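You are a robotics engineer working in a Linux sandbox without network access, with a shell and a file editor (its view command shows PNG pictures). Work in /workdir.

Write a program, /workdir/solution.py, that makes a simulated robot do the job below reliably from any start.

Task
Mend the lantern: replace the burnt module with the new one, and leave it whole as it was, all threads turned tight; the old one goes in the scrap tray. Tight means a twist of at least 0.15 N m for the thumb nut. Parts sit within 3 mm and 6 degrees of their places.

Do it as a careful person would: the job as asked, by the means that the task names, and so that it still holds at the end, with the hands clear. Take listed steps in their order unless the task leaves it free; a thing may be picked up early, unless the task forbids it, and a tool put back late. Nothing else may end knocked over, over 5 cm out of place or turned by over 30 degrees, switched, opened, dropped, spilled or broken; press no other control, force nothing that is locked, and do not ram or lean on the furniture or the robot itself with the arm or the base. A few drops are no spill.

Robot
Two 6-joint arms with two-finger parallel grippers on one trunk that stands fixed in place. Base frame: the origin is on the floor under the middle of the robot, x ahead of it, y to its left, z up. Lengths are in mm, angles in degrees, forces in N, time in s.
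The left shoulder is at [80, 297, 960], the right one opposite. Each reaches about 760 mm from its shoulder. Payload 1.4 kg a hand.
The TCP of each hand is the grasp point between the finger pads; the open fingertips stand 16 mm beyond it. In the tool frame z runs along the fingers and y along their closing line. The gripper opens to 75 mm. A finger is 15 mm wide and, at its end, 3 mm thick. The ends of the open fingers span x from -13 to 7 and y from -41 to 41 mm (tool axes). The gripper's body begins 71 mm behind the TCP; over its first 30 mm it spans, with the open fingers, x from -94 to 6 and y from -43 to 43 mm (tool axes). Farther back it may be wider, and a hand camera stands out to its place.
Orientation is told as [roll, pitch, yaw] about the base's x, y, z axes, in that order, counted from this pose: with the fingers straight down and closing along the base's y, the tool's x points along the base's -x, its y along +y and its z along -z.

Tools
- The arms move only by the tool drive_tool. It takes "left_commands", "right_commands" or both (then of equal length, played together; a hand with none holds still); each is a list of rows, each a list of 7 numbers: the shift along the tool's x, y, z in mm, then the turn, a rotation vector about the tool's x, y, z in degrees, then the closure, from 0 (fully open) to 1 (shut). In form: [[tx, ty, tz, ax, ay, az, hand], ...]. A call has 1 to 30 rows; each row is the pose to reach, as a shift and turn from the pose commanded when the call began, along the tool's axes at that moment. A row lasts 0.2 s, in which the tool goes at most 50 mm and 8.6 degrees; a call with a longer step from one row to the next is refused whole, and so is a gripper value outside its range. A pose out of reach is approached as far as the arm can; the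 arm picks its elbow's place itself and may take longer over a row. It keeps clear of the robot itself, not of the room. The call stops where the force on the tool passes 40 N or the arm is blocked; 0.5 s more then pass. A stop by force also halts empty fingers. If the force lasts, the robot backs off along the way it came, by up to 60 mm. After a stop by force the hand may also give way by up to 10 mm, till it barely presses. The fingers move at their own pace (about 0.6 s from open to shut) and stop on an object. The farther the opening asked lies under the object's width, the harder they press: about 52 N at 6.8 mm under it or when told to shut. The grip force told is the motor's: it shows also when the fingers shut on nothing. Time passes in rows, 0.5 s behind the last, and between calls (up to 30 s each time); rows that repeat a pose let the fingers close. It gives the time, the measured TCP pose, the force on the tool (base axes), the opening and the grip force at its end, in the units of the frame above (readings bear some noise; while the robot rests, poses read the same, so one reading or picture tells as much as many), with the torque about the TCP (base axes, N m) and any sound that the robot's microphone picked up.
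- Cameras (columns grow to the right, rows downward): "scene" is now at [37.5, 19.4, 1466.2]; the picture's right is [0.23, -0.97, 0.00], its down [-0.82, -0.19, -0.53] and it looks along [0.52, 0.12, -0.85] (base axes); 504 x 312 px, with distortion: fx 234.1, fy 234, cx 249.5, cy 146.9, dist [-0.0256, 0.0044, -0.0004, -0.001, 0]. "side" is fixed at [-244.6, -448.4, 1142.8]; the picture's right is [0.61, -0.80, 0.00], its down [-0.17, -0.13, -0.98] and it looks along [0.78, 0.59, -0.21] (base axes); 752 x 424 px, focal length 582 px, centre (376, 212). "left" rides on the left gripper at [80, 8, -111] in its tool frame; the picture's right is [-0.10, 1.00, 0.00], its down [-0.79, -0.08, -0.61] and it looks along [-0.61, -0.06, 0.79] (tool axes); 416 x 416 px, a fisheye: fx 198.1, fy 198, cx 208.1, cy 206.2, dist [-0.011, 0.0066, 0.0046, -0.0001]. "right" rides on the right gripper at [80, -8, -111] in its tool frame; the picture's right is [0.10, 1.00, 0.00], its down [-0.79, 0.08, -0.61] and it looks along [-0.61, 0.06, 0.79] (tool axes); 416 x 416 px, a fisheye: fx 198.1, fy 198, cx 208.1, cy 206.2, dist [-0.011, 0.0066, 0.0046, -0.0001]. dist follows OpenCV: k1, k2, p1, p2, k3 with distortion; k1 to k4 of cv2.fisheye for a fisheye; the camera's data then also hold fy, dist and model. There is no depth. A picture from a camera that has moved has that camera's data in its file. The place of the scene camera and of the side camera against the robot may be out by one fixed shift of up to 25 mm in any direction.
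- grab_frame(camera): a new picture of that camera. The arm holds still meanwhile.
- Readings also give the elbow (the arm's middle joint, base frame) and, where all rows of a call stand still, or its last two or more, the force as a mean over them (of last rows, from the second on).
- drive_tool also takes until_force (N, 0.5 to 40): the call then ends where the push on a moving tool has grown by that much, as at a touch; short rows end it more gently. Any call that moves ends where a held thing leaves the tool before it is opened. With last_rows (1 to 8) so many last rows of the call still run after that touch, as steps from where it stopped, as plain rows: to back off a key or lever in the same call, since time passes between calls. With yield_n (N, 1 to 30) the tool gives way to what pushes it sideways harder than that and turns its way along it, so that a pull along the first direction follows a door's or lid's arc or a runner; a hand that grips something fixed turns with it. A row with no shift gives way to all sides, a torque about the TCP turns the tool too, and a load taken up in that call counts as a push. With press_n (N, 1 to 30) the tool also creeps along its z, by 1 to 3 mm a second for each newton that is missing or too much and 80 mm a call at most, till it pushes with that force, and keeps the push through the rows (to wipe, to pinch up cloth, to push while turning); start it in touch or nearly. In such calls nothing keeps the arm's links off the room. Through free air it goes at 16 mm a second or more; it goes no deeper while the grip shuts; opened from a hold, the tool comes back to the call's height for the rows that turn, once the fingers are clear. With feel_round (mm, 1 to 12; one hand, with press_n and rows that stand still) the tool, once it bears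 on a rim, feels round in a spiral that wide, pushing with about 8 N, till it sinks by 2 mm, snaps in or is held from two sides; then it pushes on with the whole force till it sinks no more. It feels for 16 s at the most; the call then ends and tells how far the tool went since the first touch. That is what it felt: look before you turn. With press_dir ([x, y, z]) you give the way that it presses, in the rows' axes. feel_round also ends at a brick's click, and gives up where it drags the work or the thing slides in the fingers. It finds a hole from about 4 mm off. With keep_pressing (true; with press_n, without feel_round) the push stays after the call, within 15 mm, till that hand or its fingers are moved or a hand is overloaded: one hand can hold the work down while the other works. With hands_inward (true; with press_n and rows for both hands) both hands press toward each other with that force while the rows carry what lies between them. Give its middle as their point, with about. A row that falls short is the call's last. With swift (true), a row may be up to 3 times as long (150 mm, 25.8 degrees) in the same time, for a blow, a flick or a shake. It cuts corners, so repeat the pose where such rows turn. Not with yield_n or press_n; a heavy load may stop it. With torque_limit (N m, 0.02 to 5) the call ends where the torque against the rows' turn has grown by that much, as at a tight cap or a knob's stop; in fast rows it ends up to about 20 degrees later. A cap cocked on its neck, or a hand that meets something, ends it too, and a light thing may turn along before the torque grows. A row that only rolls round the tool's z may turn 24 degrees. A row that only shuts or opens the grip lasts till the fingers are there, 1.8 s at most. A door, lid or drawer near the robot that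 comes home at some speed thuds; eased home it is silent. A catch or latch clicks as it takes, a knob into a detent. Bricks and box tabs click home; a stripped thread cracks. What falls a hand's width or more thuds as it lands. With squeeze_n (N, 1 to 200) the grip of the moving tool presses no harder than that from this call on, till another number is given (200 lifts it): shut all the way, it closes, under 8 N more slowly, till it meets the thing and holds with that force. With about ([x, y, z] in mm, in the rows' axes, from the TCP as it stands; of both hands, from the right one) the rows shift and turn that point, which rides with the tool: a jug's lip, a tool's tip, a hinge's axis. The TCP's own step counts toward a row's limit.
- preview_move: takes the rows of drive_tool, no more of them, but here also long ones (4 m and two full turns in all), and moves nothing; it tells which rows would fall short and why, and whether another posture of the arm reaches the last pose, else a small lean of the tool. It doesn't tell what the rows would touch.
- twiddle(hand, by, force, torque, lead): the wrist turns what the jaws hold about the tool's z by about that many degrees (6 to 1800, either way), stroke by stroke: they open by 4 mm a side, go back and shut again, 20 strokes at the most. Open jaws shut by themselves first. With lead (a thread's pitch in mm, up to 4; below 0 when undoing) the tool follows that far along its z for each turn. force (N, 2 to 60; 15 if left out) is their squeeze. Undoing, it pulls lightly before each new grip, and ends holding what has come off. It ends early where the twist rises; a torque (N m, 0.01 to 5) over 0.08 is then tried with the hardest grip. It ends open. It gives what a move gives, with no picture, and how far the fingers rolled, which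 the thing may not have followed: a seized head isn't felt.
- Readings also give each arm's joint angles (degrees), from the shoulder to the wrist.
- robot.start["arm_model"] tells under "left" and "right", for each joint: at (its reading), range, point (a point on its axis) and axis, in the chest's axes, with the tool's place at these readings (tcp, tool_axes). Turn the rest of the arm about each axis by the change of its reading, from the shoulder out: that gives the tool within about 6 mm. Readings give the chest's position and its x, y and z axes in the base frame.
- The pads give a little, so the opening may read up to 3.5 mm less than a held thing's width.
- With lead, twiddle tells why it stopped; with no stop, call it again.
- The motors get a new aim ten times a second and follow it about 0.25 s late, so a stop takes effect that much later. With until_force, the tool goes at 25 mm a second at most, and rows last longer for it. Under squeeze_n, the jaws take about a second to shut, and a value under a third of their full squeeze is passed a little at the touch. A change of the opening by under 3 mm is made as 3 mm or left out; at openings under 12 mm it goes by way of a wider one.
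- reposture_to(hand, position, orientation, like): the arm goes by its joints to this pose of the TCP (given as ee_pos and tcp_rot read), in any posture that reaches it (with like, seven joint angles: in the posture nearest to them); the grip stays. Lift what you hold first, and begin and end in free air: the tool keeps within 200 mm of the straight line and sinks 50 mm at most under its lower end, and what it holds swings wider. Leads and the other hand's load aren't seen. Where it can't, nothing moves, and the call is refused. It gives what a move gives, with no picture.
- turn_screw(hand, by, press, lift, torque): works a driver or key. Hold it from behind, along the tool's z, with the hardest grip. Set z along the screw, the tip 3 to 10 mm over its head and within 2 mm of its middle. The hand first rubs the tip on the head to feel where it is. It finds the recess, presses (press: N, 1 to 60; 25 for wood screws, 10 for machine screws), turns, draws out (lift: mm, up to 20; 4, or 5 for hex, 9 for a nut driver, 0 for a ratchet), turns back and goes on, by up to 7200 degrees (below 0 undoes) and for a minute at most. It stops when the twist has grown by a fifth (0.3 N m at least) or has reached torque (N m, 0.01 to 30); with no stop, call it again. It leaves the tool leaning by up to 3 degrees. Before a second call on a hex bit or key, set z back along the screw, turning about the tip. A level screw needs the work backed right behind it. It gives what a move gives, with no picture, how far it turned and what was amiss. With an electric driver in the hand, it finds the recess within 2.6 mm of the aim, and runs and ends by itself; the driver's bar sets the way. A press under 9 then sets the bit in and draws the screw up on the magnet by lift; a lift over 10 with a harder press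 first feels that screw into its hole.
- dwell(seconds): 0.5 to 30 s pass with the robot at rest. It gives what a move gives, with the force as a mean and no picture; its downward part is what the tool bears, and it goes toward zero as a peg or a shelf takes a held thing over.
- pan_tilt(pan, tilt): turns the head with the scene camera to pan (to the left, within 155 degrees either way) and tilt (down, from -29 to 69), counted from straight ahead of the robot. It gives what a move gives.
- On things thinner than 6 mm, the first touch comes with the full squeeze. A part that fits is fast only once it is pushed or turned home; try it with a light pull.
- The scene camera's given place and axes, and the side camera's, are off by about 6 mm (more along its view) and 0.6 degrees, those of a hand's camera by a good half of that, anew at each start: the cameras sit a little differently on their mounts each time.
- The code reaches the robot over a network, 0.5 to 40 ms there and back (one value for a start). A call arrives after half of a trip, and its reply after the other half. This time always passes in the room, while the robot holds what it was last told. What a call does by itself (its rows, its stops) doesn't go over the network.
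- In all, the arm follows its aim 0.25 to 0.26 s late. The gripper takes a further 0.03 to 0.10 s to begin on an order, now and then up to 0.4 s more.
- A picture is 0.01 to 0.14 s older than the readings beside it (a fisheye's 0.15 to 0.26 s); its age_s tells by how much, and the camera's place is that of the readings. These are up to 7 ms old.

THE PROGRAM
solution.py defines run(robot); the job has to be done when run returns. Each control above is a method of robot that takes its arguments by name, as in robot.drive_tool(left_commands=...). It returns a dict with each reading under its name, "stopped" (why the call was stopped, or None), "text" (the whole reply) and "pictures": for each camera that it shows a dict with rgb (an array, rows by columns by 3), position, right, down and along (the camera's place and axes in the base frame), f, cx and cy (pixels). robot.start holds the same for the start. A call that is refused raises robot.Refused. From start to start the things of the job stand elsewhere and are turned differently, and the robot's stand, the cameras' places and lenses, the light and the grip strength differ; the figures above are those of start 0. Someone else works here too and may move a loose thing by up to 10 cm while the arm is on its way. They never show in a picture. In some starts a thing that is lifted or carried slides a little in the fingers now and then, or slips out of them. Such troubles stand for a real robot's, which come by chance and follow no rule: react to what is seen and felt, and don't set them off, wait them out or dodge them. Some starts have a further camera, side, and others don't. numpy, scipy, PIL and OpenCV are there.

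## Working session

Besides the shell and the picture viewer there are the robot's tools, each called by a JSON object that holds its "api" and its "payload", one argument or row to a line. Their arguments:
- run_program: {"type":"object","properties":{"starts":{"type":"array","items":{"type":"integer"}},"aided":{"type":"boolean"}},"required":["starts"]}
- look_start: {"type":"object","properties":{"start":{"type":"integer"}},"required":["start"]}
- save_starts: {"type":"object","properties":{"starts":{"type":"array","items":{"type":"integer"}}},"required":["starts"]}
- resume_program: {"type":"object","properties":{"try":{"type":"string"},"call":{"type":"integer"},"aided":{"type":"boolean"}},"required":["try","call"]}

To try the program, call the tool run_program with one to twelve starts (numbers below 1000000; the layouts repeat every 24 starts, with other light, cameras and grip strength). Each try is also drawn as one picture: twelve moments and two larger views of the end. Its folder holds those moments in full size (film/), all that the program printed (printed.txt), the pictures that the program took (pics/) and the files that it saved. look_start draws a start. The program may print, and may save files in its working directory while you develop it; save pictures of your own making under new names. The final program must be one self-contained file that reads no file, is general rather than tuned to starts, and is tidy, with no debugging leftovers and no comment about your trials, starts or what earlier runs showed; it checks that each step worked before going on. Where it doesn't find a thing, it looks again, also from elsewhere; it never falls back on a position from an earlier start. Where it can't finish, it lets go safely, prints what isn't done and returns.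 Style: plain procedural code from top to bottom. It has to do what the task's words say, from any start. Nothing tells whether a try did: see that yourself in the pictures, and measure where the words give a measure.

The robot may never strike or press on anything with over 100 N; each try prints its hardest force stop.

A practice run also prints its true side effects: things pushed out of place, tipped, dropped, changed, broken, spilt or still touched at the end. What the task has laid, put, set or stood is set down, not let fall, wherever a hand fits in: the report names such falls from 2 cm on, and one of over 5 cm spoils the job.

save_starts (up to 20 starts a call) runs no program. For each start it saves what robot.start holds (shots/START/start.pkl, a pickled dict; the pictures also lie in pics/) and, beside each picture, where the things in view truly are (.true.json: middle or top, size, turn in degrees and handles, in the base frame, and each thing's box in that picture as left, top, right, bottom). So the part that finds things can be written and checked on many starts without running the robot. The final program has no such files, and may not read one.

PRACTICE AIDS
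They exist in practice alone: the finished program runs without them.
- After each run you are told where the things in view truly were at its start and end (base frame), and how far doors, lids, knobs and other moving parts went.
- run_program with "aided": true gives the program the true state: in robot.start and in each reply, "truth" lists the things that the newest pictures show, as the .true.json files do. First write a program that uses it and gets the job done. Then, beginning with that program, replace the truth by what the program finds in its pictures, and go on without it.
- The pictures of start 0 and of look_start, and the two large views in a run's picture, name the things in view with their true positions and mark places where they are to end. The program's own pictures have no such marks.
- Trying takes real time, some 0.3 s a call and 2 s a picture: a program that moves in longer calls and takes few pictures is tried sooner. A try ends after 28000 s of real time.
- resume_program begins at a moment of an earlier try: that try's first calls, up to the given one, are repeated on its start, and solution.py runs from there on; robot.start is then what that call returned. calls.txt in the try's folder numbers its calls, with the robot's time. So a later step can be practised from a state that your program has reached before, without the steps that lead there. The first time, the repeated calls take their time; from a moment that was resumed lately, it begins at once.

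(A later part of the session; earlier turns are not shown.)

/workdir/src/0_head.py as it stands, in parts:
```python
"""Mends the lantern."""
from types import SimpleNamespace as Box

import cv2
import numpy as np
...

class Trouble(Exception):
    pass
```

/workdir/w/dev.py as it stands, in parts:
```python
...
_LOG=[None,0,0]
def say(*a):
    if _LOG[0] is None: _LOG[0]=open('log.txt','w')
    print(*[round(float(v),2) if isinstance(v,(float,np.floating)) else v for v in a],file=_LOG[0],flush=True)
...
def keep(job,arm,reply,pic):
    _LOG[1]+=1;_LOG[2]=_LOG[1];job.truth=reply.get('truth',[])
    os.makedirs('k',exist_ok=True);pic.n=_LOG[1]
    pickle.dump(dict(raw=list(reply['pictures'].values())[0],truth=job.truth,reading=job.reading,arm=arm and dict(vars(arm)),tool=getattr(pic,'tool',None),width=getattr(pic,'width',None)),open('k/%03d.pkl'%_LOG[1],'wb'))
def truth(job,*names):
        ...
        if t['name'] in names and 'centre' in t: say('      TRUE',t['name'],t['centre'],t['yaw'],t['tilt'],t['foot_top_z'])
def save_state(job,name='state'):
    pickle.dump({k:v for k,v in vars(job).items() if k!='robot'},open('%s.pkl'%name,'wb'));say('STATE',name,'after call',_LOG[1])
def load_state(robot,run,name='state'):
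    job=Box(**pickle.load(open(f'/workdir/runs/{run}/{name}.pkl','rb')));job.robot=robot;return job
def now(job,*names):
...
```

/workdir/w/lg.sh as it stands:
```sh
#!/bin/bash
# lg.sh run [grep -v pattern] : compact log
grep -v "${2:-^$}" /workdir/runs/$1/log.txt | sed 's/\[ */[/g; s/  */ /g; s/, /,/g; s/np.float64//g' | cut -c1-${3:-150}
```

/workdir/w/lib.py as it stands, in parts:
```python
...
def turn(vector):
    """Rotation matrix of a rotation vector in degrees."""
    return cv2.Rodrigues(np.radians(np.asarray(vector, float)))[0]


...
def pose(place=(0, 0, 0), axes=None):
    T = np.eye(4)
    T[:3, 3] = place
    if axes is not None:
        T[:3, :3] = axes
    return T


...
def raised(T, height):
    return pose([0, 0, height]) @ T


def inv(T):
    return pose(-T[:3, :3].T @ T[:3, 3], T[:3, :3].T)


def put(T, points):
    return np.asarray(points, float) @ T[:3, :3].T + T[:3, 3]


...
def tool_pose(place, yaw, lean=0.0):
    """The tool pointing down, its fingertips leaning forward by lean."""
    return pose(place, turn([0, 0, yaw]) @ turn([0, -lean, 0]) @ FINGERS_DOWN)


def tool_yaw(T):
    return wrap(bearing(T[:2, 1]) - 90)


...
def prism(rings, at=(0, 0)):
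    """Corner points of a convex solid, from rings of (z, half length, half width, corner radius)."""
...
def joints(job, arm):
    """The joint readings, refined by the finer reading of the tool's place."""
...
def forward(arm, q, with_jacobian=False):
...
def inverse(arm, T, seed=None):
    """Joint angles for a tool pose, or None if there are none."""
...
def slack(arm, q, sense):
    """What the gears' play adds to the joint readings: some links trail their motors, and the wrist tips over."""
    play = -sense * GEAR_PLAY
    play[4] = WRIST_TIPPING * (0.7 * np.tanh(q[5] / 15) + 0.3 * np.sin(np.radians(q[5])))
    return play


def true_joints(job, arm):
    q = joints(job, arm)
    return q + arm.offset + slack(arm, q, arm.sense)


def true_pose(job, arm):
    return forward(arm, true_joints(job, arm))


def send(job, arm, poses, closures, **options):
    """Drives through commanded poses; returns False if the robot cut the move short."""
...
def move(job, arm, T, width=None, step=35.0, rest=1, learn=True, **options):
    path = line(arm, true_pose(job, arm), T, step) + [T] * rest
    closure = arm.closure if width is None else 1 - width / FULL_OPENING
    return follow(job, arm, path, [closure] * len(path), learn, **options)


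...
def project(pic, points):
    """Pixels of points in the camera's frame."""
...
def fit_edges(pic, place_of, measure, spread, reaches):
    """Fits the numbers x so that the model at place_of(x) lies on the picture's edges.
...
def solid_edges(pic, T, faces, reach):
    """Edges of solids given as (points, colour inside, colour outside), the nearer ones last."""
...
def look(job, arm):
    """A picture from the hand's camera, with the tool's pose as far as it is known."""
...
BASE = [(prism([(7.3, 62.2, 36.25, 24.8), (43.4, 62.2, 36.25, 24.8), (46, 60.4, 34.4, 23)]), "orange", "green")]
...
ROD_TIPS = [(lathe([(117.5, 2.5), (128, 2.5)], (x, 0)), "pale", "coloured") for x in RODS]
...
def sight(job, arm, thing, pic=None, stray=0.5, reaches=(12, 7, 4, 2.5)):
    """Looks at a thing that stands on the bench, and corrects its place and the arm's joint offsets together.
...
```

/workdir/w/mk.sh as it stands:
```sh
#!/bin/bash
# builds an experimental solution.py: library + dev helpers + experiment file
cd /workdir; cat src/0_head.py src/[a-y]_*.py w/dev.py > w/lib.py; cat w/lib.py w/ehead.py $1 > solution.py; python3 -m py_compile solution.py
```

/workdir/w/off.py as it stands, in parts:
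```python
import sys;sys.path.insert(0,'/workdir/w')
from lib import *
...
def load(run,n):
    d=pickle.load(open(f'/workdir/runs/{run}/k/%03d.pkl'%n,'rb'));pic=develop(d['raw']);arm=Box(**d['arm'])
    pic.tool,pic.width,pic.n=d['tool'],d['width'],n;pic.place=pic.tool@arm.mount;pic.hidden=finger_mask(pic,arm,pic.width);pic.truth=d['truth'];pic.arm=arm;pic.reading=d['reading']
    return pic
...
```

{"api": "resume_program", "payload": {
  "try": "runs/015_start0",
  "call": 212,
  "aided": true
}}

```text
start 0: the program crashed; ended at 430 s after 131 calls; force stops 0; side effects: ln nut1 is still touched; picture: runs/022_start0/film.png
truly, at the start (base frame, mm): lantern base middle [429.0, 232.0, 804.0], turned -31.0 degrees; new module middle [556.0, 151.0, 760.0], turned 125.0 degrees; cone reflector middle [429.0, 232.0, 811.0], turned -31.0 degrees; lantern globe middle [429.0, 232.0, 818.0], turned -31.0 degrees; lantern hood middle [429.0, 232.0, 860.0], turned -31.0 degrees; thumb nut middle [389.0, 256.0, 863.0], turned -31.0 degrees; thumb nut middle [469.0, 207.0, 863.0], turned -31.0 degrees; burnt module middle [429.0, 232.0, 812.0], turned -31.0 degrees; scrap tray top [544.0, 12.0, 744.0], turned -176.0 degrees; scrap tray middle [544.0, 12.0, 753.0], turned -176.0 degrees
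truly, at the end (base frame, mm): lantern base middle [431.0, 232.0, 804.0], turned -30.0 degrees; new module middle [431.0, 232.0, 812.0], turned 150.0 degrees; cone reflector middle [430.0, 232.0, 811.0], turned -8.0 degrees; lantern globe middle [431.0, 232.0, 818.0], turned -28.0 degrees; lantern hood middle [429.0, 232.0, 866.0], turned -29.0 degrees; thumb nut middle [352.0, 351.0, 747.0], turned 97.0 degrees; thumb nut middle [469.0, 209.0, 876.0], turned 84.0 degrees; burnt module middle [352.0, 480.0, 760.0], turned 32.0 degrees; scrap tray top [544.0, 12.0, 744.0], turned -176.0 degrees; scrap tray middle [544.0, 12.0, 753.0], turned -176.0 degrees; leaflet middle [779.0, 130.0, 873.0], turned -105.0 degrees; wide reflector middle [525.0, 610.0, 751.0], turned -90.0 degrees; torch bezel middle [615.0, 590.0, 750.0], turned -90.0 degrees; round lens middle [435.0, 620.0, 745.0], turned -90.0 degrees
Traceback (most recent call last):
  File "solution.py", line 838, in run
    install(job,arm,part,0 if part is job.hood else yaw_of(part.pose)-yaw)
    ~~~~~~~^^^^^^^^^^^^^^^^^^^^^^^^^^^^^^^^^^^^^^^^^^^^^^^^^^^^^^^^^^^^^^^
  File "solution.py", line 825, in install
    if part not in job.nuts:
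       ^^^^^^^^^^^^^^^^^^^^
ValueError: The truth value of an array with more than one element is ambiguous. Use a.any() or a.all()
```

```bash
cd /workdir; w/lg.sh 022_start0 "SEE.*lantern\|^  \. .*o 35" 135 | sed 's/ F \[\([^]]*\)\] \[[^]]*\]/ F[\1]/; s/dq \[[^]]*\]//' | sed -n '8,200p'
```

```text
stripe -0.34
 . 225 t 322.5 3 l [472.2 104.8 773.5] -45.8 F[0.1,0.5,0.9] o 12.8 30.8 
held [11.67 0. 31.41]
 . 226 t 323.8 4 l [472.8 104.3 794.6] -45.8 F[0.0,0.5,-1.1] o 13.0 31.6 
 HELD 227 new module rms 0.26 sup 47 / 91 dx [-0.74 -0.02 -1.74 0.02 0.25 -0. ] at [11.1 -0. 29.6] tilt 20.3
 NOW module 477,106,780 135 t0 f760;
 . 228 t 327.2 14 l [427.9 231.2 910.7] -28.3 F[-0.6,-0.5,0.6] o 13.0 30.9 
 HELD 229 new module rms 0.26 sup 45 / 91 dx [0.18 0.06 -0.25 -0.02 0.21 0.03] at [11.4 0. 29.3] tilt 20.5
 PART in L [2.38 -2.68 139.46] yaw 1.57 tilt [0.62 -0.21]
 . 230 t 329.2 7 l [425.7 235.3 841.9] -29.5 F[-1.0,-1.8,1.8] o 13.0 30.7 
 HELD 231 new module rms 0.32 sup 38 / 91 dx [0.11 -0.05 -0.03 0.02 0.03 -0. ] at [11.5 -0. 29.3] tilt 20.6
 PART in L [-2.7 2.6 69.95] yaw -0.68 tilt [0.42 0.43]
 . 232 t 330.2 2 l [426.6 233.1 834.4] -28.7 F[0.0,1.0,0.5] o 13.0 30.1 
 HELD 233 new module rms 0.25 sup 42 / 91 dx [0.09 0.06 0.01 -0.02 0.05 0.02] at [11.6 0.1 29.3] tilt 20.6
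 PART in L [-1.62 -1.4 62.77] yaw 0.81 tilt [0.29 0.4 ]
 . 234 t 332.0 6 l [427.9 232.3 827. ] -29.6 F[0.8,0.5,0.2] o 13.0 30.9 
 HELD 235 new module rms 0.24 sup 42 / 91 dx [0.09 -0.09 -0. 0.02 0.05 -0.01] at [11.7 -0. 29.3] tilt 20.6
 PART in L [0.04 0.28 55.43] yaw -1.46 tilt [-0.08 0.1 ]
 NOW module 431,232,815 149 t1 f795;
ENTERED new module True
 . 236 t 333.2 3 l [429.3 232. 823.7] -28.3 F[0.6,0.8,3.2] o 13.0 31.6 
 HELD 237 new module rms 0.24 sup 42 / 91 dx [0.03 0.03 0. -0.01 0.04 0.01] at [11.8 -0. 29.3] tilt 20.7
 PART in L [0.46 -0.07 52.27] yaw 1.08 tilt [-0.17 -0.24]
 NOW n base 431,232,804 -30 t0 f740; module 431,232,812 152 t0 f792;
 NOW module 431,232,812 152 t0 f792;
 NOW module 431,232,812 152 t0 f792;
STATE dule after call 240
 . 241 t 338.7 10 l [343. 154.4 819.6] -44.9 F[-0.1,0.9,1.3] o 61.9 0.1 
search [((0.81),array([344.,157.]),0.0),((0.18),array([434.,38.]),0.0),((0.15),array([492.,244.]),0.0),((0.12),array([258.,12.]),0.0)]
 SEE 242 reflector rms 0.12 sup 52 / 55  dW [0.75 1.31 -0.01] -> [343.7 156.8] -0.0
 . 243 t 340.1 4 l [342.9 158.6 778.7] -45.2 F[-4.2,1.7,2.1] o 61.9 0.1 
 SEE 244 reflector rms 0.15 sup 54 / 64  dW [-0.11 -1.72 0.05] -> [343.6 155.1] 0.0
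 . 245 t 341.1 2 l [344.6 155.1 780.4] -45.1 F[-2.3,2.2,0.3] o 61.9 0.0 
 SEE 246 reflector rms 0.2 sup 54 / 64  dW [1.29 0.33 0.03] -> [344.9 155.4] 0.1
 . 247 t 342.3 3 l [344.3 154.8 758.3] -44.8 F[-2.7,0.6,2.5] o 61.9 0.0 
 SEE 248 reflector rms 0.18 sup 47 / 71  dW [0.19 -0.09 -0.03] -> [345.1 155.3] 0.0
 . 249 t 343.7 3 l [343.4 154.1 758. ] -44.7 F[-1.7,-1.1,3.1] o 44.6 51.6 
held [-0.3 0. 17.96]
 . 250 t 345.0 4 l [344.6 152.2 779.5] -45.0 F[-1.5,0.1,-1.8] o 44.6 51.5 
 HELD 251 reflector rms 0.17 sup 43 / 71 dx [-0.15 0.09 -0.53 0.03 0.11 -0. ] at [-0.4 0.1 17.4] tilt 0.3
 NOW lector 348,154,769 -20 t0 f761;
 . 252 t 348.2 13 l [428.4 233.4 897.7] -30.7 F[0.6,-0.9,1.0] o 44.6 51.4 
 HELD 253 reflector rms 0.2 sup 42 / 71 dx [-0.11 0.01 -0.07 0.06 0.02 -0. ] at [-0.5 0.1 17.4] tilt 0.2
 PART in L [-0.03 3.23 138.81] yaw 43.89 tilt [0.24 -0.46]
 . 254 t 349.6 4 l [425.5 231.1 860. ] -29.2 F[-1.1,0.6,1.1] o 44.6 51.3 
 HELD 255 reflector rms 0.21 sup 41 / 71 dx [0. 0.04 0.02 0.05 0.04 -0. ] at [-0.5 0.1 17.4] tilt 0.2
 PART in L [0.49 -1.68 103.65] yaw 45.99 tilt [-0. 0.12]
 . 256 t 350.6 2 l [426.4 231.4 854.1] -30.3 F[-0.7,-0.5,1.1] o 44.6 51.4 
 HELD 257 reflector rms 0.21 sup 41 / 71 dx [0. -0.01 -0. 0.05 0.02 -0. ] at [-0.5 0.1 17.4] tilt 0.2
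 PART in L [-0.59 0.21 96. ] yaw 43.93 tilt [0.27 0.11]
 . 258 t 352.4 6 l [426.7 231.4 845.9] -29.1 F[0.7,-1.0,1.4] o 44.6 51.6 
 HELD 259 reflector rms 0.21 sup 40 / 71 dx [-0.01 0.05 0. 0.03 0.02 -0. ] at [-0.5 0.1 17.4] tilt 0.2
 PART in L [0.16 -0.55 88.4 ] yaw 46.29 tilt [-0.17 0.05]
 NOW lector 429,232,837 -5 t1 f828;
ENTERED reflector True
 . 260 t 354.6 8 l [426.8 231.7 819.9] -30.3 F[1.0,-0.7,2.6] o 44.6 51.4 
 HELD 261 reflector rms 0.43 sup 28 / 71 dx [0.04 -0.01 -0.01 0.02 -0.01 -0. ] at [-0.5 0.1 17.4] tilt 0.2
 PART in L [0.57 0.53 63.04] yaw 43.98 tilt [-0.36 -0.02]
 NOW n base 431,232,804 -30 t0 f740; lector 431,232,811 -8 t1 f803;
 . 262 t 356.0 3 l [427.3 231.9 820.2] -30.3 F[0.7,-0.5,0.4] o 61.6 0.1 
 NOW lector 430,233,811 -8 t0 f803;
 . 263 t 357.6 5 l [427.4 232.4 901.6] -30.2 F[-0.2,-0.5,-1.2] o 61.6 0.1 
 NOW lector 430,233,811 -8 t0 f803;
STATE ctor after call 264
 . 265 t 359.6 7 l [404.7 87.7 869.9] -20.2 F[-2.6,2.5,0.2] o 74.6 0.0 
search [((0.53),array([403.,88.]),0.0),((0.16),array([458.,84.]),0.0),((0.13),array([545.,223.]),0.0),((0.12),array([422.,36.]),0.0)]
 SEE 266 globe rms 0.16 sup 54 / 119  dW [-2.7 0.44 0.01] -> [403.3 87.9] 0.0
 . 267 t 361.1 4 l [403.5 87.4 828.7] -20.1 F[0.6,0.3,1.9] o 74.6 0.1 
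 SEE 268 globe rms 0.2 sup 76 / 139  dW [-0.28 0.58 0.06] -> [403. 88.5] 0.1
 . 269 t 362.5 4 l [403.3 88.9 794.6] -19.6 F[0.9,-0.9,1.1] o 74.6 0.0 
 SEE 270 globe rms 0.27 sup 94 / 160  dW [-0.77 1.76 0.18] -> [402.2 90.3] 0.3
 . 271 t 364.0 3 l [401.8 89.4 794.6] -19.7 F[2.5,-1.4,3.0] o 55.8 30.8 
held [-0.3 0. 54.62]
 . 272 t 365.3 4 l [403.5 88.6 813.5] -19.6 F[0.1,0.3,-2.9] o 55.8 31.0 
 HELD 273 globe rms 0.28 sup 76 / 161 dx [-0.74 0.22 -0.31 0.2 -0.48 0. ] at [-1.5 0. 54.3] tilt 0.7
 NOW globe 412,87,790 -17 t0 f758;
 . 274 t 368.1 11 l [427.5 233.7 936.1] -29.2 F[3.0,-1.1,0.3] o 55.8 31.1 
 HELD 275 globe rms 0.38 sup 61 / 161 dx [-0.26 0.07 0.18 -0.08 -0.43 -0. ] at [-2.2 0.2 54.5] tilt 1.1
 PART in L [3.69 5.51 141.98] yaw 20.51 tilt [-0.75 -0.83]
 . 276 t 370.0 6 l [423.3 230.8 878.6] -29.5 F[0.2,-0.9,1.8] o 55.8 31.4 
 HELD 277 globe rms 0.39 sup 52 / 161 dx [0.06 0. 0.03 0. -0.05 -0. ] at [-2.2 0.2 54.5] tilt 1.1
 PART in L [-0.19 -1.94 83.39] yaw 20.17 tilt [-0.06 0.39]
 . 278 t 371.0 2 l [424.7 230.9 871.8] -29.6 F[0.4,-0.5,1.8] o 55.8 31.1 
 HELD 279 globe rms 0.39 sup 54 / 161 dx [-0. -0.05 -0.03 0.13 -0.03 0.01] at [-2.2 0. 54.5] tilt 1.2
 PART in L [0.06 -1.33 77.18] yaw 19.8 tilt [-0.02 0.39]
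 . 280 t 372.9 6 l [424.4 230.3 862.7] -29.3 F[0.3,-0.1,1.4] o 55.8 31.2 
 HELD 281 globe rms 0.31 sup 52 / 161 dx [0.1 -0.07 -0.02 0.27 0.2 0.01] at [-1.9 -0.3 54.5] tilt 1.1
 PART in L [-0.25 -2.32 68.32] yaw 21.12 tilt [0.24 0.48]
 NOW globe 429,230,841 -26 t1 f808;
ENTERED globe True
 . 282 t 375.1 8 l [425.7 230.7 840.1] -30.0 F[-2.0,0.0,2.7] o 55.8 30.6 
 HELD 283 globe rms 0.34 sup 41 / 161 dx [0.08 -0.03 -0.03 0.08 -0.09 -0. ] at [-1.9 -0.4 54.4] tilt 1.2
 PART in L [0.45 -0.28 45.9 ] yaw 19.55 tilt [-0.09 0.33]
 NOW n base 431,232,804 -30 t0 f740; globe 431,232,818 -28 t1 f786;
 . 284 t 376.6 3 l [425.5 231.9 839. ] -30.3 F[-0.4,0.7,1.7] o 74.9 0.1 
 NOW globe 431,232,818 -28 t0 f786;
 . 285 t 378.1 5 l [426.6 230.9 899.9] -30.4 F[0.5,0.5,-0.7] o 74.9 0.2 
 NOW globe 431,232,818 -28 t0 f786;
STATE lobe after call 286
 . 287 t 380.6 9 l [451.6 399.4 836.3] 0.2 F[3.5,0.7,0.5] o 74.9 0.0 
search [((0.73),array([457.,400.]),0.0),((0.25),array([488.,369.]),88.0),((0.24),array([500.,400.]),0.0),((0.23),array([485.,431.]),96.
 SEE 288 hood rms 0.12 sup 109 / 110  dW [5.52 1.81 -1.11] -> [454.5 399.3] -1.1
 . 289 t 382.6 4 l [454. 400.2 795.8] -0.9 F[-0.4,0.6,0.7] o 74.9 0.0 
 SEE 290 hood rms 0.14 sup 131 / 132  dW [-1.26 -0.41 1.34] -> [453.3 398.9] 0.2
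 . 291 t 383.6 2 l [450.3 397.4 793.3] 0.1 F[0.9,0.1,0.8] o 74.9 0.1 
 SEE 292 hood rms 0.14 sup 129 / 131  dW [0.24 0.52 -1.21] -> [453.5 399.4] -1.0
 . 293 t 384.6 2 l [454.8 399.7 794.6] -1.2 F[-0.7,0.0,-0.7] o 74.9 0.0 
 SEE 294 hood rms 0.15 sup 131 / 132  dW [1. 0.02 1.14] -> [454.5 399.4] 0.2
 . 295 t 386.0 4 l [454.2 398.4 762.5] 0.1 F[0.8,-0.1,-0.1] o 74.9 0.1 
 SEE 296 hood rms 0.19 sup 150 / 152  dW [-0.95 -0.19 -1.16] -> [453.5 399.3] -1.0
 . 297 t 387.0 2 l [453.7 400.1 760.6] -1.0 F[-0.2,-0.8,0.4] o 74.9 0.1 
 SEE 298 hood rms 0.19 sup 151 / 153  dW [-0.27 0.31 1.32] -> [453.3 399.6] 0.3
 . 299 t 388.4 3 l [453.7 399.5 760.1] -1.2 F[2.0,0.5,0.9] o 57.4 36.2 
held [0.42 0. 20.08]
 . 300 t 389.7 4 l [454.1 399.6 778.6] -1.1 F[0.1,0.8,-2.4] o 57.4 36.3 
 HELD 301 hood rms 0.14 sup 114 / 154 dx [0.33 0.04 -0.1 -0.03 -0.1 -0.07] at [0.7 0.1 20. ] tilt 0.1
 NOW n hood 454,399,774 0 t0 f758;
 . 302 t 392.7 12 l [427. 226.8 899.6] -31.4 F[0.6,0.2,-0.2] o 57.4 35.9 
 HELD 303 hood rms 0.18 sup 76 / 154 dx [0.14 -0.2 0.09 0.09 -0.07 0.35] at [0.8 -0.2 20.1] tilt 0.2
 PART in L [1.4 -5.38 139.45] yaw -0.76 tilt [-0.46 0.31]
 . 304 t 393.7 2 l [427.9 230.1 892.9] -31.1 F[-0.2,0.0,0.2] o 57.4 35.9 
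 HELD 305 hood rms 0.16 sup 87 / 154 dx [0.02 0.05 0.01 0.03 0.02 -0.04] at [0.9 -0.1 20.1] tilt 0.2
 PART in L [-0.12 -2.07 132.64] yaw 0.02 tilt [0.31 0.29]
 . 306 t 394.7 2 l [428.4 231.8 885.5] -31.1 F[2.0,0.0,0.9] o 57.4 36.6 
 HELD 307 hood rms 0.16 sup 87 / 154 dx [0.01 -0.01 0.02 0.02 -0.01 0.01] at [0.9 -0.2 20.1] tilt 0.3
 PART in L [0.24 1.21 125.53] yaw -0.6 tilt [-0.05 0.17]
 . 308 t 396.5 6 l [428.4 230.8 880.8] -30.5 F[3.4,-0.5,3.1] o 57.4 36.2 
 HELD 309 hood rms 0.17 sup 85 / 154 dx [0.02 0.1 0.02 0.03 0.03 -0.06] at [0.9 -0.1 20.1] tilt 0.3
 PART in L [0.12 -1.5 120.34] yaw 1.07 tilt [0.29 0.15]
 NOW n hood 430,231,878 -28 t1 f861;
 . 310 t 398.9 9 l [429. 233.1 880.7] -32.2 F[3.2,-1.2,5.2] o 57.4 36.5 
 HELD 311 hood rms 0.19 sup 86 / 154 dx [-0.06 -0.07 -0.03 0.06 -0.08 0.07] at [0.8 -0.2 20.1] tilt 0.4
 PART in L [-0.55 3.42 120.72] yaw -0.97 tilt [0.08 -0.02]
 NOW n hood 432,236,878 -31 t1 f862;
 . 312 t 401.3 9 l [428.6 228.1 881. ] -31.3 F[1.9,0.2,4.2] o 57.4 36.1 
 HELD 313 hood rms 0.18 sup 84 / 154 dx [0.01 0.06 -0.03 0.06 -0.01 0.01] at [0.8 -0.1 20.1] tilt 0.4
 PART in L [0.88 -3.36 120.64] yaw 0.15 tilt [-0.04 0.26]
 NOW n hood 430,229,878 -29 t1 f862;
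 . 314 t 403.7 9 l [429.7 231.7 880.5] -31.5 F[2.6,-2.2,2.5] o 57.4 36.0 
 HELD 315 hood rms 0.17 sup 85 / 154 dx [0.01 -0.02 0.03 0.03 0. 0.01] at [0.8 -0.2 20.1] tilt 0.5
 PART in L [0.43 2.29 120.48] yaw -0.06 tilt [-0.03 -0.09]
 NOW n hood 432,234,878 -30 t1 f862;
 . 316 t 406.1 9 l [428.2 229.3 880.6] -31.5 F[2.4,0.0,2.8] o 57.4 36.1 
 HELD 317 hood rms 0.17 sup 85 / 154 dx [0.03 0.06 -0. 0.02 0.01 -0.05] at [0.9 -0.1 20.1] tilt 0.5
 PART in L [0.29 -2.08 120.47] yaw 0.33 tilt [-0.02 0.2 ]
 NOW n hood 429,230,878 -29 t1 f862;
 . 318 t 408.5 9 l [429. 232.3 880.6] -32.3 F[1.9,-0.5,2.9] o 57.4 35.8 
 HELD 319 hood rms 0.16 sup 86 / 154 dx [-0. -0.05 0.03 0.03 0.03 0.05] at [0.9 -0.2 20.1] tilt 0.5
 PART in L [-0.5 2.28 120.65] yaw -0.65 tilt [0.04 -0.16]
 NOW n hood 431,234,878 -31 t1 f862;
ENTERED hood False
 . 320 t 410.3 6 l [428.5 230.9 868.6] -32.0 F[3.0,-0.3,6.1] o 57.4 36.2 
 HELD 321 hood rms 0.18 sup 83 / 154 dx [-0.01 0.07 -0.05 -0.01 -0.1 -0.04] at [0.8 -0.1 20.1] tilt 0.5
 PART in L [-0.54 -0.44 108.48] yaw 0.02 tilt [0.13 0.14]
 NOW n base 431,232,804 -30 t0 f740; n hood 429,232,866 -29 t1 f850;
 . 322 t 411.7 3 l [428.2 230.5 865.3] -31.8 F[0.7,1.1,2.2] o 75.0 0.1 
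 NOW n hood 429,232,866 -29 t1 f850;
 . 323 t 412.9 3 l [427.7 231.2 901.9] -31.9 F[0.0,0.1,-1.4] o 75.0 0.2 
 NOW n hood 429,232,866 -29 t1 f850;
STATE hood after call 324
 . 325 t 415.7 11 l [347.4 397.8 820.4] 0.1 F[1.6,0.3,1.0] o 44.0 0.0 
search [((0.58),array([350.,350.]),0.0),((0.26),array([339.,472.]),0.0),((0.23),array([413.,272.]),0.0)]
 SEE 326 thumb nut rms 0.16 sup 28 / 31  dW [-0.29 0.99 0.22] -> [347.7 397.5] 0.2
 . 327 t 417.1 4 l [347.5 397.4 779.7] 0.2 F[-0.6,-0.4,1.6] o 44.0 0.1 
 SEE 328 thumb nut rms 0.22 sup 33 / 38  dW [1.17 0.42 -0.09] -> [348.9 397.9] 0.1
 . 329 t 418.3 3 l [346. 397.2 758. ] 0.1 F[0.7,0.1,0.1] o 44.0 0.0 
 SEE 330 thumb nut rms 0.21 sup 21 / 42  dW [0.19 0.67 -0.13] -> [349.1 398.6] -0.0
 . 331 t 419.3 2 l [349.3 397.9 758.2] -0.4 F[-1.2,-1.2,1.0] o 44.0 0.1 
 SEE 332 thumb nut rms 0.25 sup 19 / 43  dW [0.26 -0.27 0.09] -> [349.3 398.3] 0.1
 . 333 t 421.1 3 l [351.5 399.6 759.1] -0.2 F[-1.5,-2.0,0.7] o 21.3 29.9 
held [2.3 0. 19.12]
 . 334 t 422.4 4 l [352.7 399.3 780. ] -0.2 F[0.2,0.7,-1.1] o 21.3 30.5 
 HELD 335 thumb nut rms 0.16 sup 21 / 43 dx [-0.27 0.15 0.53 -0.02 0.07 0.01] at [2.1 0.2 19.6] tilt 0.6
 NOW mb nut 352,351,747 97 t0 f740; mb nut 354,401,768 112 t0 f760;
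 . 336 t 425.8 14 l [468.9 204.8 901.3] -31.0 F[0.3,-0.4,1.2] o 21.3 30.3 
 HELD 337 thumb nut rms 0.22 sup 19 / 43 dx [-0.1 0.05 0.17 -0.01 0.04 0. ] at [2. 0.2 19.8] tilt 0.6
 PART in L [48.2 -0.21 138.11] yaw -0.83 tilt [-0.21 0.31]
 . 338 t 426.8 2 l [467.8 206.4 900.1] -29.9 F[-0.9,0.7,-1.4] o 21.3 30.8 
 HELD 339 thumb nut rms 0.24 sup 18 / 43 dx [-0.01 -0. 0.03 0. 0.01 -0. ] at [2. 0.2 19.9] tilt 0.6
 PART in L [46.67 -1.98 139.6 ] yaw 1.46 tilt [-0.08 0.38]
 . 340 t 427.8 2 l [469.3 206.5 892.3] -31.7 F[1.5,-0.3,1.0] o 21.3 30.7 
 HELD 341 thumb nut rms 0.21 sup 19 / 43 dx [-0.02 -0. 0.02 -0. 0. 0. ] at [1.9 0.2 19.9] tilt 0.6
 PART in L [47.92 1.43 133.8 ] yaw -1.42 tilt [-0.36 -0.3 ]
 . 342 t 429.6 6 l [468.6 204.8 883.8] -30.3 F[1.5,-1.0,3.0] o 21.3 30.4 
 HELD 343 thumb nut rms 0.22 sup 18 / 43 dx [-0.03 0.02 0.02 -0.01 0. 0. ] at [1.9 0.2 19.9] tilt 0.6
 PART in L [45.08 -0.34 123.06] yaw 1.66 tilt [0.09 0.18]
 NOW mb nut 352,351,747 97 t0 f740; mb nut 469,209,876 84 t0 f868;
ENTERED thumb nut True
```

```bash
cd /workdir; python3 - <<'E'
s=open('src/0_head.py').read()
s=s.replace("from types import SimpleNamespace as Box\n\n","")
s=s.replace('''class Trouble(Exception):''','''class Box:
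    """A plain record."""

    def __init__(self, **fields):
        vars(self).update(fields)


class Trouble(Exception):''')
open('src/0_head.py','w').write(s)
s=open('w/dev.py').read()
s=s.replace("def save_state(job,name='state'):\n    pickle.dump({k:v for k,v in vars(job).items() if k!='robot'},open('%s.pkl'%name,'wb'))","""def _pack(o,memo):
    import types
    if isinstance(o,Box) or isinstance(o,types.SimpleNamespace):
        if id(o) not in memo:
            memo[id(o)]=n=types.SimpleNamespace() if isinstance(o,Box) else Box()
            vars(n).update({k:_pack(v,memo) for k,v in vars(o).items() if k!='robot'})
        return memo[id(o)]
    return [_pack(v,memo) for v in o] if isinstance(o,list) else o
def save_state(job,name='state'):
    pickle.dump(vars(_pack(job,{})),open('%s.pkl'%name,'wb'))""")
s=s.replace("job=Box(**pickle.load(open(f'/workdir/runs/{run}/{name}.pkl','rb')));job.robot=robot;return job","import types\n    job=_pack(types.SimpleNamespace(**pickle.load(open(f'/workdir/runs/{run}/{name}.pkl','rb'))),{});job.robot=robot;return job")
s=s.replace("arm=arm and dict(vars(arm))","arm=arm and vars(_pack(arm,{}))")
open('w/dev.py','w').write(s)
E
cat > w/e14.py <<'E'
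def run(robot):
    job=load_state(robot,'022_start0','dule');_LOG[1]=240;arm=job.arm;L=job.lantern
    L.faces=BASE+ROD_TIPS
    move(job,arm,tool_pose(L.pose[:3,3]+[0,0,150],20),75);sight(job,arm,L)
    rec=[]
    for j,step in ((0,.1),(4,.25),(5,.3),(1,.25),(2,.25),(3,.25)):
        qc=joints(job,arm)
        for k,d in enumerate([1]*7+[-1]*10+[1]*6+[-4,4,-4,4]):
            qc[j]+=d*step
            send(job,arm,[forward(arm,qc)],[0])
            q=joints(job,arm);C=None
            if j in (0,4,5):
                pic=look(job,arm);T0=inv(pic.place)@L.pose
                f=fit_edges(pic,lambda x:T0@pose(x[:3],turn(x[3:])),lambda T,r:solid_edges(pic,T,L.faces,r),np.diag([5,5,5,2,2,2])**2.,(6,4,2.5,2.5));C=f.T
            rec.append((j,qc.copy(),q,C,job.reading['left_joint angles']))
    pickle.dump((rec,L.pose,{k:v for k,v in vars(arm).items() if isinstance(v,np.ndarray)}),open('rec.pkl','wb'))
E
w/mk.sh w/e14.py
```

```text
(no output)
```

{"api": "resume_program", "payload": {
  "try": "runs/022_start0",
  "call": 240,
  "aided": true
}}

```text
start 0: the program ran to its end; ended at 461 s after 245 calls; force stops 0; side effects: none; picture: runs/023_start0/film.png
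truly, at the start (base frame, mm): lantern base middle [429.0, 232.0, 804.0], turned -31.0 degrees; new module middle [556.0, 151.0, 760.0], turned 125.0 degrees; cone reflector middle [429.0, 232.0, 811.0], turned -31.0 degrees; lantern globe middle [429.0, 232.0, 818.0], turned -31.0 degrees; lantern hood middle [429.0, 232.0, 860.0], turned -31.0 degrees; thumb nut middle [389.0, 256.0, 863.0], turned -31.0 degrees; thumb nut middle [469.0, 207.0, 863.0], turned -31.0 degrees; burnt module middle [429.0, 232.0, 812.0], turned -31.0 degrees; scrap tray top [544.0, 12.0, 744.0], turned -176.0 degrees; scrap tray middle [544.0, 12.0, 753.0], turned -176.0 degrees
truly, at the end (base frame, mm): lantern base middle [431.0, 232.0, 804.0], turned -30.0 degrees; new module middle [431.0, 232.0, 812.0], turned 152.0 degrees; cone reflector middle [348.0, 157.0, 748.0], turned -21.0 degrees; lantern globe middle [411.0, 89.0, 772.0], turned -17.0 degrees; lantern hood middle [454.0, 399.0, 756.0], turned 0.0 degrees; thumb nut middle [352.0, 351.0, 747.0], turned 97.0 degrees; thumb nut middle [353.0, 398.0, 747.0], turned 113.0 degrees; burnt module middle [352.0, 480.0, 760.0], turned 32.0 degrees; scrap tray top [544.0, 12.0, 744.0], turned -176.0 degrees; scrap tray middle [544.0, 12.0, 753.0], turned -176.0 degrees; leaflet middle [779.0, 130.0, 873.0], turned -105.0 degrees; wide reflector middle [525.0, 610.0, 751.0], turned -90.0 degrees; round lens middle [435.0, 620.0, 745.0], turned -90.0 degrees; torch bezel middle [615.0, 590.0, 750.0], turned -90.0 degrees
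```

```bash
cd /workdir; cat > w/an14.py <<'E'
import sys;sys.path.insert(0,'/workdir/w')
from off import *
rec,Lp,A=pickle.load(open('runs/023_start0/rec.pkl','rb'));arm=Box(**A)
print(arm.friction,arm.bias)
for j in (0,4,5,1,2,3):
    R=[r for r in rec if r[0]==j];q0=R[0][2]
    print('joint',j,'q',q0)
    print(' cmd ',' '.join('%5.2f'%(r[1][j]-q0[j]) for r in R))
    print(' read',' '.join('%5.2f'%(r[2][j]-q0[j]) for r in R))
    if R[0][3] is not None:
        W=forward(arm,q0+arm.offset)@arm.mount@R[0][3]
        pts=prism([(z,60,35,20) for z in (10,44)])[::5]
        pic=load('023_start0',242)
        out=[]
        for r in R:
            def res(d):
                q=r[2]+arm.offset;q=q.copy();q[j]+=d[0]
                return (project(pic,put(inv(forward(arm,q)@arm.mount)@W,pts))-project(pic,put(r[3],pts))).ravel()
            out.append(least_squares(res,[0.]).x[0])
        print(' play',' '.join('%5.2f'%o for o in out))
    print(' others max',np.abs(np.array([r[2]-q0 for r in R])).max(0))
E
python3 w/an14.py
```

```text
[0.21 0.78 0.52 0.46 0.4  0.39] [ 0.08 -0.2  -0.02 -0.11  0.04 -0.03]
joint 0 q [ 5.92 33.89 81.   64.41 88.49 30.1 ]
 cmd   0.09  0.19  0.29  0.39  0.49  0.59  0.69  0.59  0.49  0.39  0.29  0.19  0.09 -0.01 -0.11 -0.21 -0.31 -0.21 -0.11 -0.01  0.09  0.19  0.29 -0.11  0.29 -0.11  0.29
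 read  0.00  0.10  0.12  0.12  0.18  0.30  0.30  0.29  0.29  0.25  0.20  0.11  0.17  0.08  0.01 -0.05 -0.11 -0.11 -0.05 -0.02  0.07  0.16  0.10 -0.09  0.10 -0.03  0.15
 play  0.00 -0.10 -0.12 -0.12 -0.15 -0.19 -0.14 -0.12 -0.11 -0.05 -0.01  0.07  0.02  0.10  0.15  0.16  0.16  0.16  0.11  0.08 -0.03 -0.11 -0.06  0.14 -0.07  0.10 -0.09
 others max [0.3  0.05 0.03 0.09 0.02 0.2 ]
joint 4 q [ 5.83 33.91 81.   64.39 88.49 30.  ]
 cmd   0.28  0.53  0.78  1.03  1.28  1.53  1.78  1.53  1.28  1.03  0.78  0.53  0.28  0.03 -0.22 -0.47 -0.72 -0.47 -0.22  0.03  0.28  0.53  0.78 -0.22  0.78 -0.22  0.78
 read  0.00  0.22  0.14  0.51  0.51  1.12  1.11  1.12  1.03  1.03  0.81  0.90  0.64  0.63  0.22  0.21 -0.47 -0.29 -0.39 -0.29 -0.18  0.02  0.01 -0.09  0.33  0.02  0.39
 play  0.00  0.08 -0.01  0.04 -0.04  0.11  0.01  0.24  0.19  0.19  0.22  0.30  0.25  0.42  0.30  0.31  0.18  0.18  0.14  0.08 -0.03  0.10  0.02  0.33 -0.06  0.29  0.04
 others max [0.26 0.07 0.23 0.17 1.12 0.1 ]
joint 5 q [ 5.93 33.86 81.19 64.31 88.78 30.3 ]
 cmd   0.10  0.40  0.70  1.00  1.30  1.60  1.90  1.60  1.30  1.00  0.70  0.40  0.10 -0.20 -0.50 -0.80 -1.10 -0.80 -0.50 -0.20  0.10  0.40  0.70 -0.50  0.70 -0.50  0.70
 read  0.00 -0.10  0.10  0.70  0.70  1.30  1.30  1.30  1.30  1.30  1.09  0.80  0.90  0.20  0.20 -0.40 -0.60 -0.70 -0.70 -0.50 -0.30 -0.11  0.29 -0.10  0.30 -0.30  0.30
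 play  0.00  0.07  0.04  0.04  0.04  0.02  0.06  0.07  0.07  0.06  0.29  0.34  0.16  0.19  0.18  0.20  0.19 -0.16 -0.12 -0.05 -0.09 -0.08  0.11  0.41 -0.35  0.14 -0.14
 others max [0.1  0.08 0.1  0.09 0.03 1.3 ]
joint 1 q [ 5.81 33.87 81.17 64.28 88.79 30.5 ]
 cmd   0.30  0.55  0.80  1.05  1.30  1.55  1.80  1.55  1.30  1.05  0.80  0.55  0.30  0.05 -0.20 -0.45 -0.70 -0.45 -0.20  0.05  0.30  0.55  0.80 -0.20  0.80 -0.20  0.80
 read  0.00  0.05  0.05  0.44  0.44  0.89  0.83  0.93  0.91  0.90  0.90  0.84  0.84  0.81  0.82  0.34  0.34  0.35  0.33  0.40  0.34  0.39  0.41  0.35  0.42  0.34  0.41
 others max [0.14 0.93 0.09 0.21 0.1  0.1 ]
joint 2 q [ 5.8  34.24 81.21 64.35 88.8  30.5 ]
 cmd   0.24  0.49  0.74  0.99  1.24  1.49  1.74  1.49  1.24  0.99  0.74  0.49  0.24 -0.01 -0.26 -0.51 -0.76 -0.51 -0.26 -0.01  0.24  0.49  0.74 -0.26  0.74 -0.26  0.74
 read  0.00  0.10  0.39  0.89  0.87  1.39  1.68  1.67  1.46  1.16  1.11  0.86  0.61  0.45  0.06  0.05 -0.15 -0.56 -0.54 -0.18 -0.09  0.16  0.50 -0.03  0.87  0.46  0.50
 others max [0.1  0.06 1.68 0.23 0.11 0.11]
joint 3 q [ 5.8 34.3 81.7 64.3 88.7 30.5]
 cmd   0.17  0.42  0.67  0.92  1.17  1.42  1.67  1.42  1.17  0.92  0.67  0.42  0.17 -0.08 -0.33 -0.58 -0.83 -0.58 -0.33 -0.08  0.17  0.42  0.67 -0.33  0.67 -0.33  0.67
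 read  0.00  0.02 -0.00  0.62  0.60  1.11  1.21  1.19  1.09  1.11  0.93  0.63  0.63  0.29  0.12 -0.20 -0.21 -0.20 -0.20 -0.21 -0.01  0.08  0.19 -0.07  0.27  0.17  0.48
 others max [0.14 0.07 0.2  1.21 0.12 0.1 ]
```

```bash
cd /workdir; cat > w/e15.py <<'E'
def glide(job,arm,T,fade,wind,top=9,tail=(0,)):
    q0=inverse(arm,T,true_joints(job,arm));up=inverse(arm,raised(T,top),q0)-q0
    way=np.sign(up);way[[0,4,5]]=[1,-np.sign(arm.sidew),1]
    extra=way*np.maximum(np.array(wind)-np.abs(up),0)
    qs=[q0+(up+extra)*w for w in fade]+[q0]*len(tail)
    poses=[forward(arm,q-arm.offset-slack(arm,q,-way)+arm.bias+arm.friction*way*(1 if i<2 else -1)) for i,q in enumerate(qs)]
    arm.sense=-way
    send(job,arm,poses,[arm.closure]*len(poses))
    return up
def run(robot):
    job=load_state(robot,'022_start0','dule');_LOG[1]=240;arm=job.arm;L=job.lantern
    L.faces=BASE+ROD_TIPS
    move(job,arm,tool_pose(L.pose[:3,3]+[0,0,150],-30),75);sight(job,arm,L)
    J=forward(arm,true_joints(job,arm),True)[1];arm.sidew=J[:3,0]@J[:3,4]
    rng=np.random.default_rng(1);W=L.pose.copy();out={}
    for name,fade,wind,tail in (('A',(1,1,.75,.5,.25,0),(1,1.5,1.2,1.5,2,2),(0,)),('B',(1,1,.5,0),(1,1.5,1.2,1.5,2,2),(0,)),('C',(1,1,.7,.45,.25,.1,.03,0),(1,1.5,1.2,1.5,2,2),(0,0)),('D',(1,1,.5,0),(.6,1,.7,1,1,1),(0,))):
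        R=[]
        for k in range(9):
            aim=np.r_[rng.uniform(-1.5,1.5,2),150];T=tool_pose(W[:3,3]+aim,-30)
            up=glide(job,arm,T,fade,wind,tail=tail)
            pic=look(job,arm);T0=inv(pic.place)@W
            f=fit_edges(pic,lambda x:T0@pose(x[:3],turn(x[3:])),lambda T,r:solid_edges(pic,T,L.faces,r),np.diag([5,5,2,.5,.5,2])**2.,(6,4,2.5,2.5))
            P=W@inv(f.T)@inv(arm.mount);q=true_joints(job,arm)
            R.append(np.r_[(P-T)[:3,3],tool_yaw(P)+30,(true_pose(job,arm)-T)[:3,3],q-inverse(arm,T,q)])
        R=np.array(R);say('VAR',name,up);say('VAR mean',R.mean(0));say('VAR std ',R.std(0))
E
w/mk.sh w/e15.py
```

```text
(no output)
```

{"api": "resume_program", "payload": {
  "try": "runs/022_start0",
  "call": 240,
  "aided": true
}}

```text
start 0: the program ran to its end; ended at 407 s after 74 calls; force stops 0; side effects: none; picture: runs/024_start0/film.png
truly, at the start (base frame, mm): lantern base middle [429.0, 232.0, 804.0], turned -31.0 degrees; new module middle [556.0, 151.0, 760.0], turned 125.0 degrees; cone reflector middle [429.0, 232.0, 811.0], turned -31.0 degrees; lantern globe middle [429.0, 232.0, 818.0], turned -31.0 degrees; lantern hood middle [429.0, 232.0, 860.0], turned -31.0 degrees; thumb nut middle [389.0, 256.0, 863.0], turned -31.0 degrees; thumb nut middle [469.0, 207.0, 863.0], turned -31.0 degrees; burnt module middle [429.0, 232.0, 812.0], turned -31.0 degrees; scrap tray top [544.0, 12.0, 744.0], turned -176.0 degrees; scrap tray middle [544.0, 12.0, 753.0], turned -176.0 degrees
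truly, at the end (base frame, mm): lantern base middle [431.0, 232.0, 804.0], turned -30.0 degrees; new module middle [431.0, 232.0, 812.0], turned 152.0 degrees; cone reflector middle [348.0, 157.0, 748.0], turned -21.0 degrees; lantern globe middle [411.0, 89.0, 772.0], turned -17.0 degrees; lantern hood middle [454.0, 399.0, 756.0], turned 0.0 degrees; thumb nut middle [352.0, 351.0, 747.0], turned 97.0 degrees; thumb nut middle [353.0, 398.0, 747.0], turned 113.0 degrees; burnt module middle [352.0, 480.0, 760.0], turned 32.0 degrees; scrap tray top [544.0, 12.0, 744.0], turned -176.0 degrees; scrap tray middle [544.0, 12.0, 753.0], turned -176.0 degrees; leaflet middle [779.0, 130.0, 873.0], turned -105.0 degrees; wide reflector middle [525.0, 610.0, 751.0], turned -90.0 degrees; round lens middle [435.0, 620.0, 745.0], turned -90.0 degrees; torch bezel middle [615.0, 590.0, 750.0], turned -90.0 degrees
```

```bash
cd /workdir; grep VAR runs/024_start0/log.txt
```

```text
VAR A [-0.   -0.38 -1.48  1.86 -0.   -0.  ]
VAR mean [ 0.21  2.4  -0.56 -1.12 -0.2   0.21 -0.53 -0.02 -0.06  0.21 -0.17 -0.01 -0.08]
VAR std  [0.25 0.33 0.61 0.15 0.24 0.26 0.54 0.04 0.17 0.17 0.13 0.1  0.09]
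VAR B [-0.   -0.37 -1.48  1.86  0.   -0.  ]
VAR mean [ 1.61  1.89  1.58 -1.09  0.99 -0.05  1.17 -0.01 -0.15 -0.09 -0.08  0.01 -0.06]
VAR std  [0.49 0.42 0.66 0.17 0.39 0.31 0.89 0.1  0.19 0.17 0.14 0.14 0.13]
VAR C [-0.   -0.38 -1.48  1.86 -0.   -0.  ]
VAR mean [ 0.44  2.38 -0.46 -1.14 -0.1   0.2  -0.51  0.03 -0.06  0.21 -0.2   0.11 -0.03]
VAR std  [0.28 0.3  0.92 0.15 0.35 0.19 0.9  0.07 0.15 0.12 0.14 0.13 0.14]
VAR D [-0.   -0.38 -1.48  1.86  0.   -0.  ]
VAR mean [ 1.12  1.91  1.05 -1.16  0.48 -0.3   0.48  0.01 -0.2   0.15 -0.24 -0.08 -0.12]
VAR std  [0.3  0.77 0.46 0.12 0.29 0.58 0.49 0.11 0.11 0.14 0.1  0.09 0.09]
```

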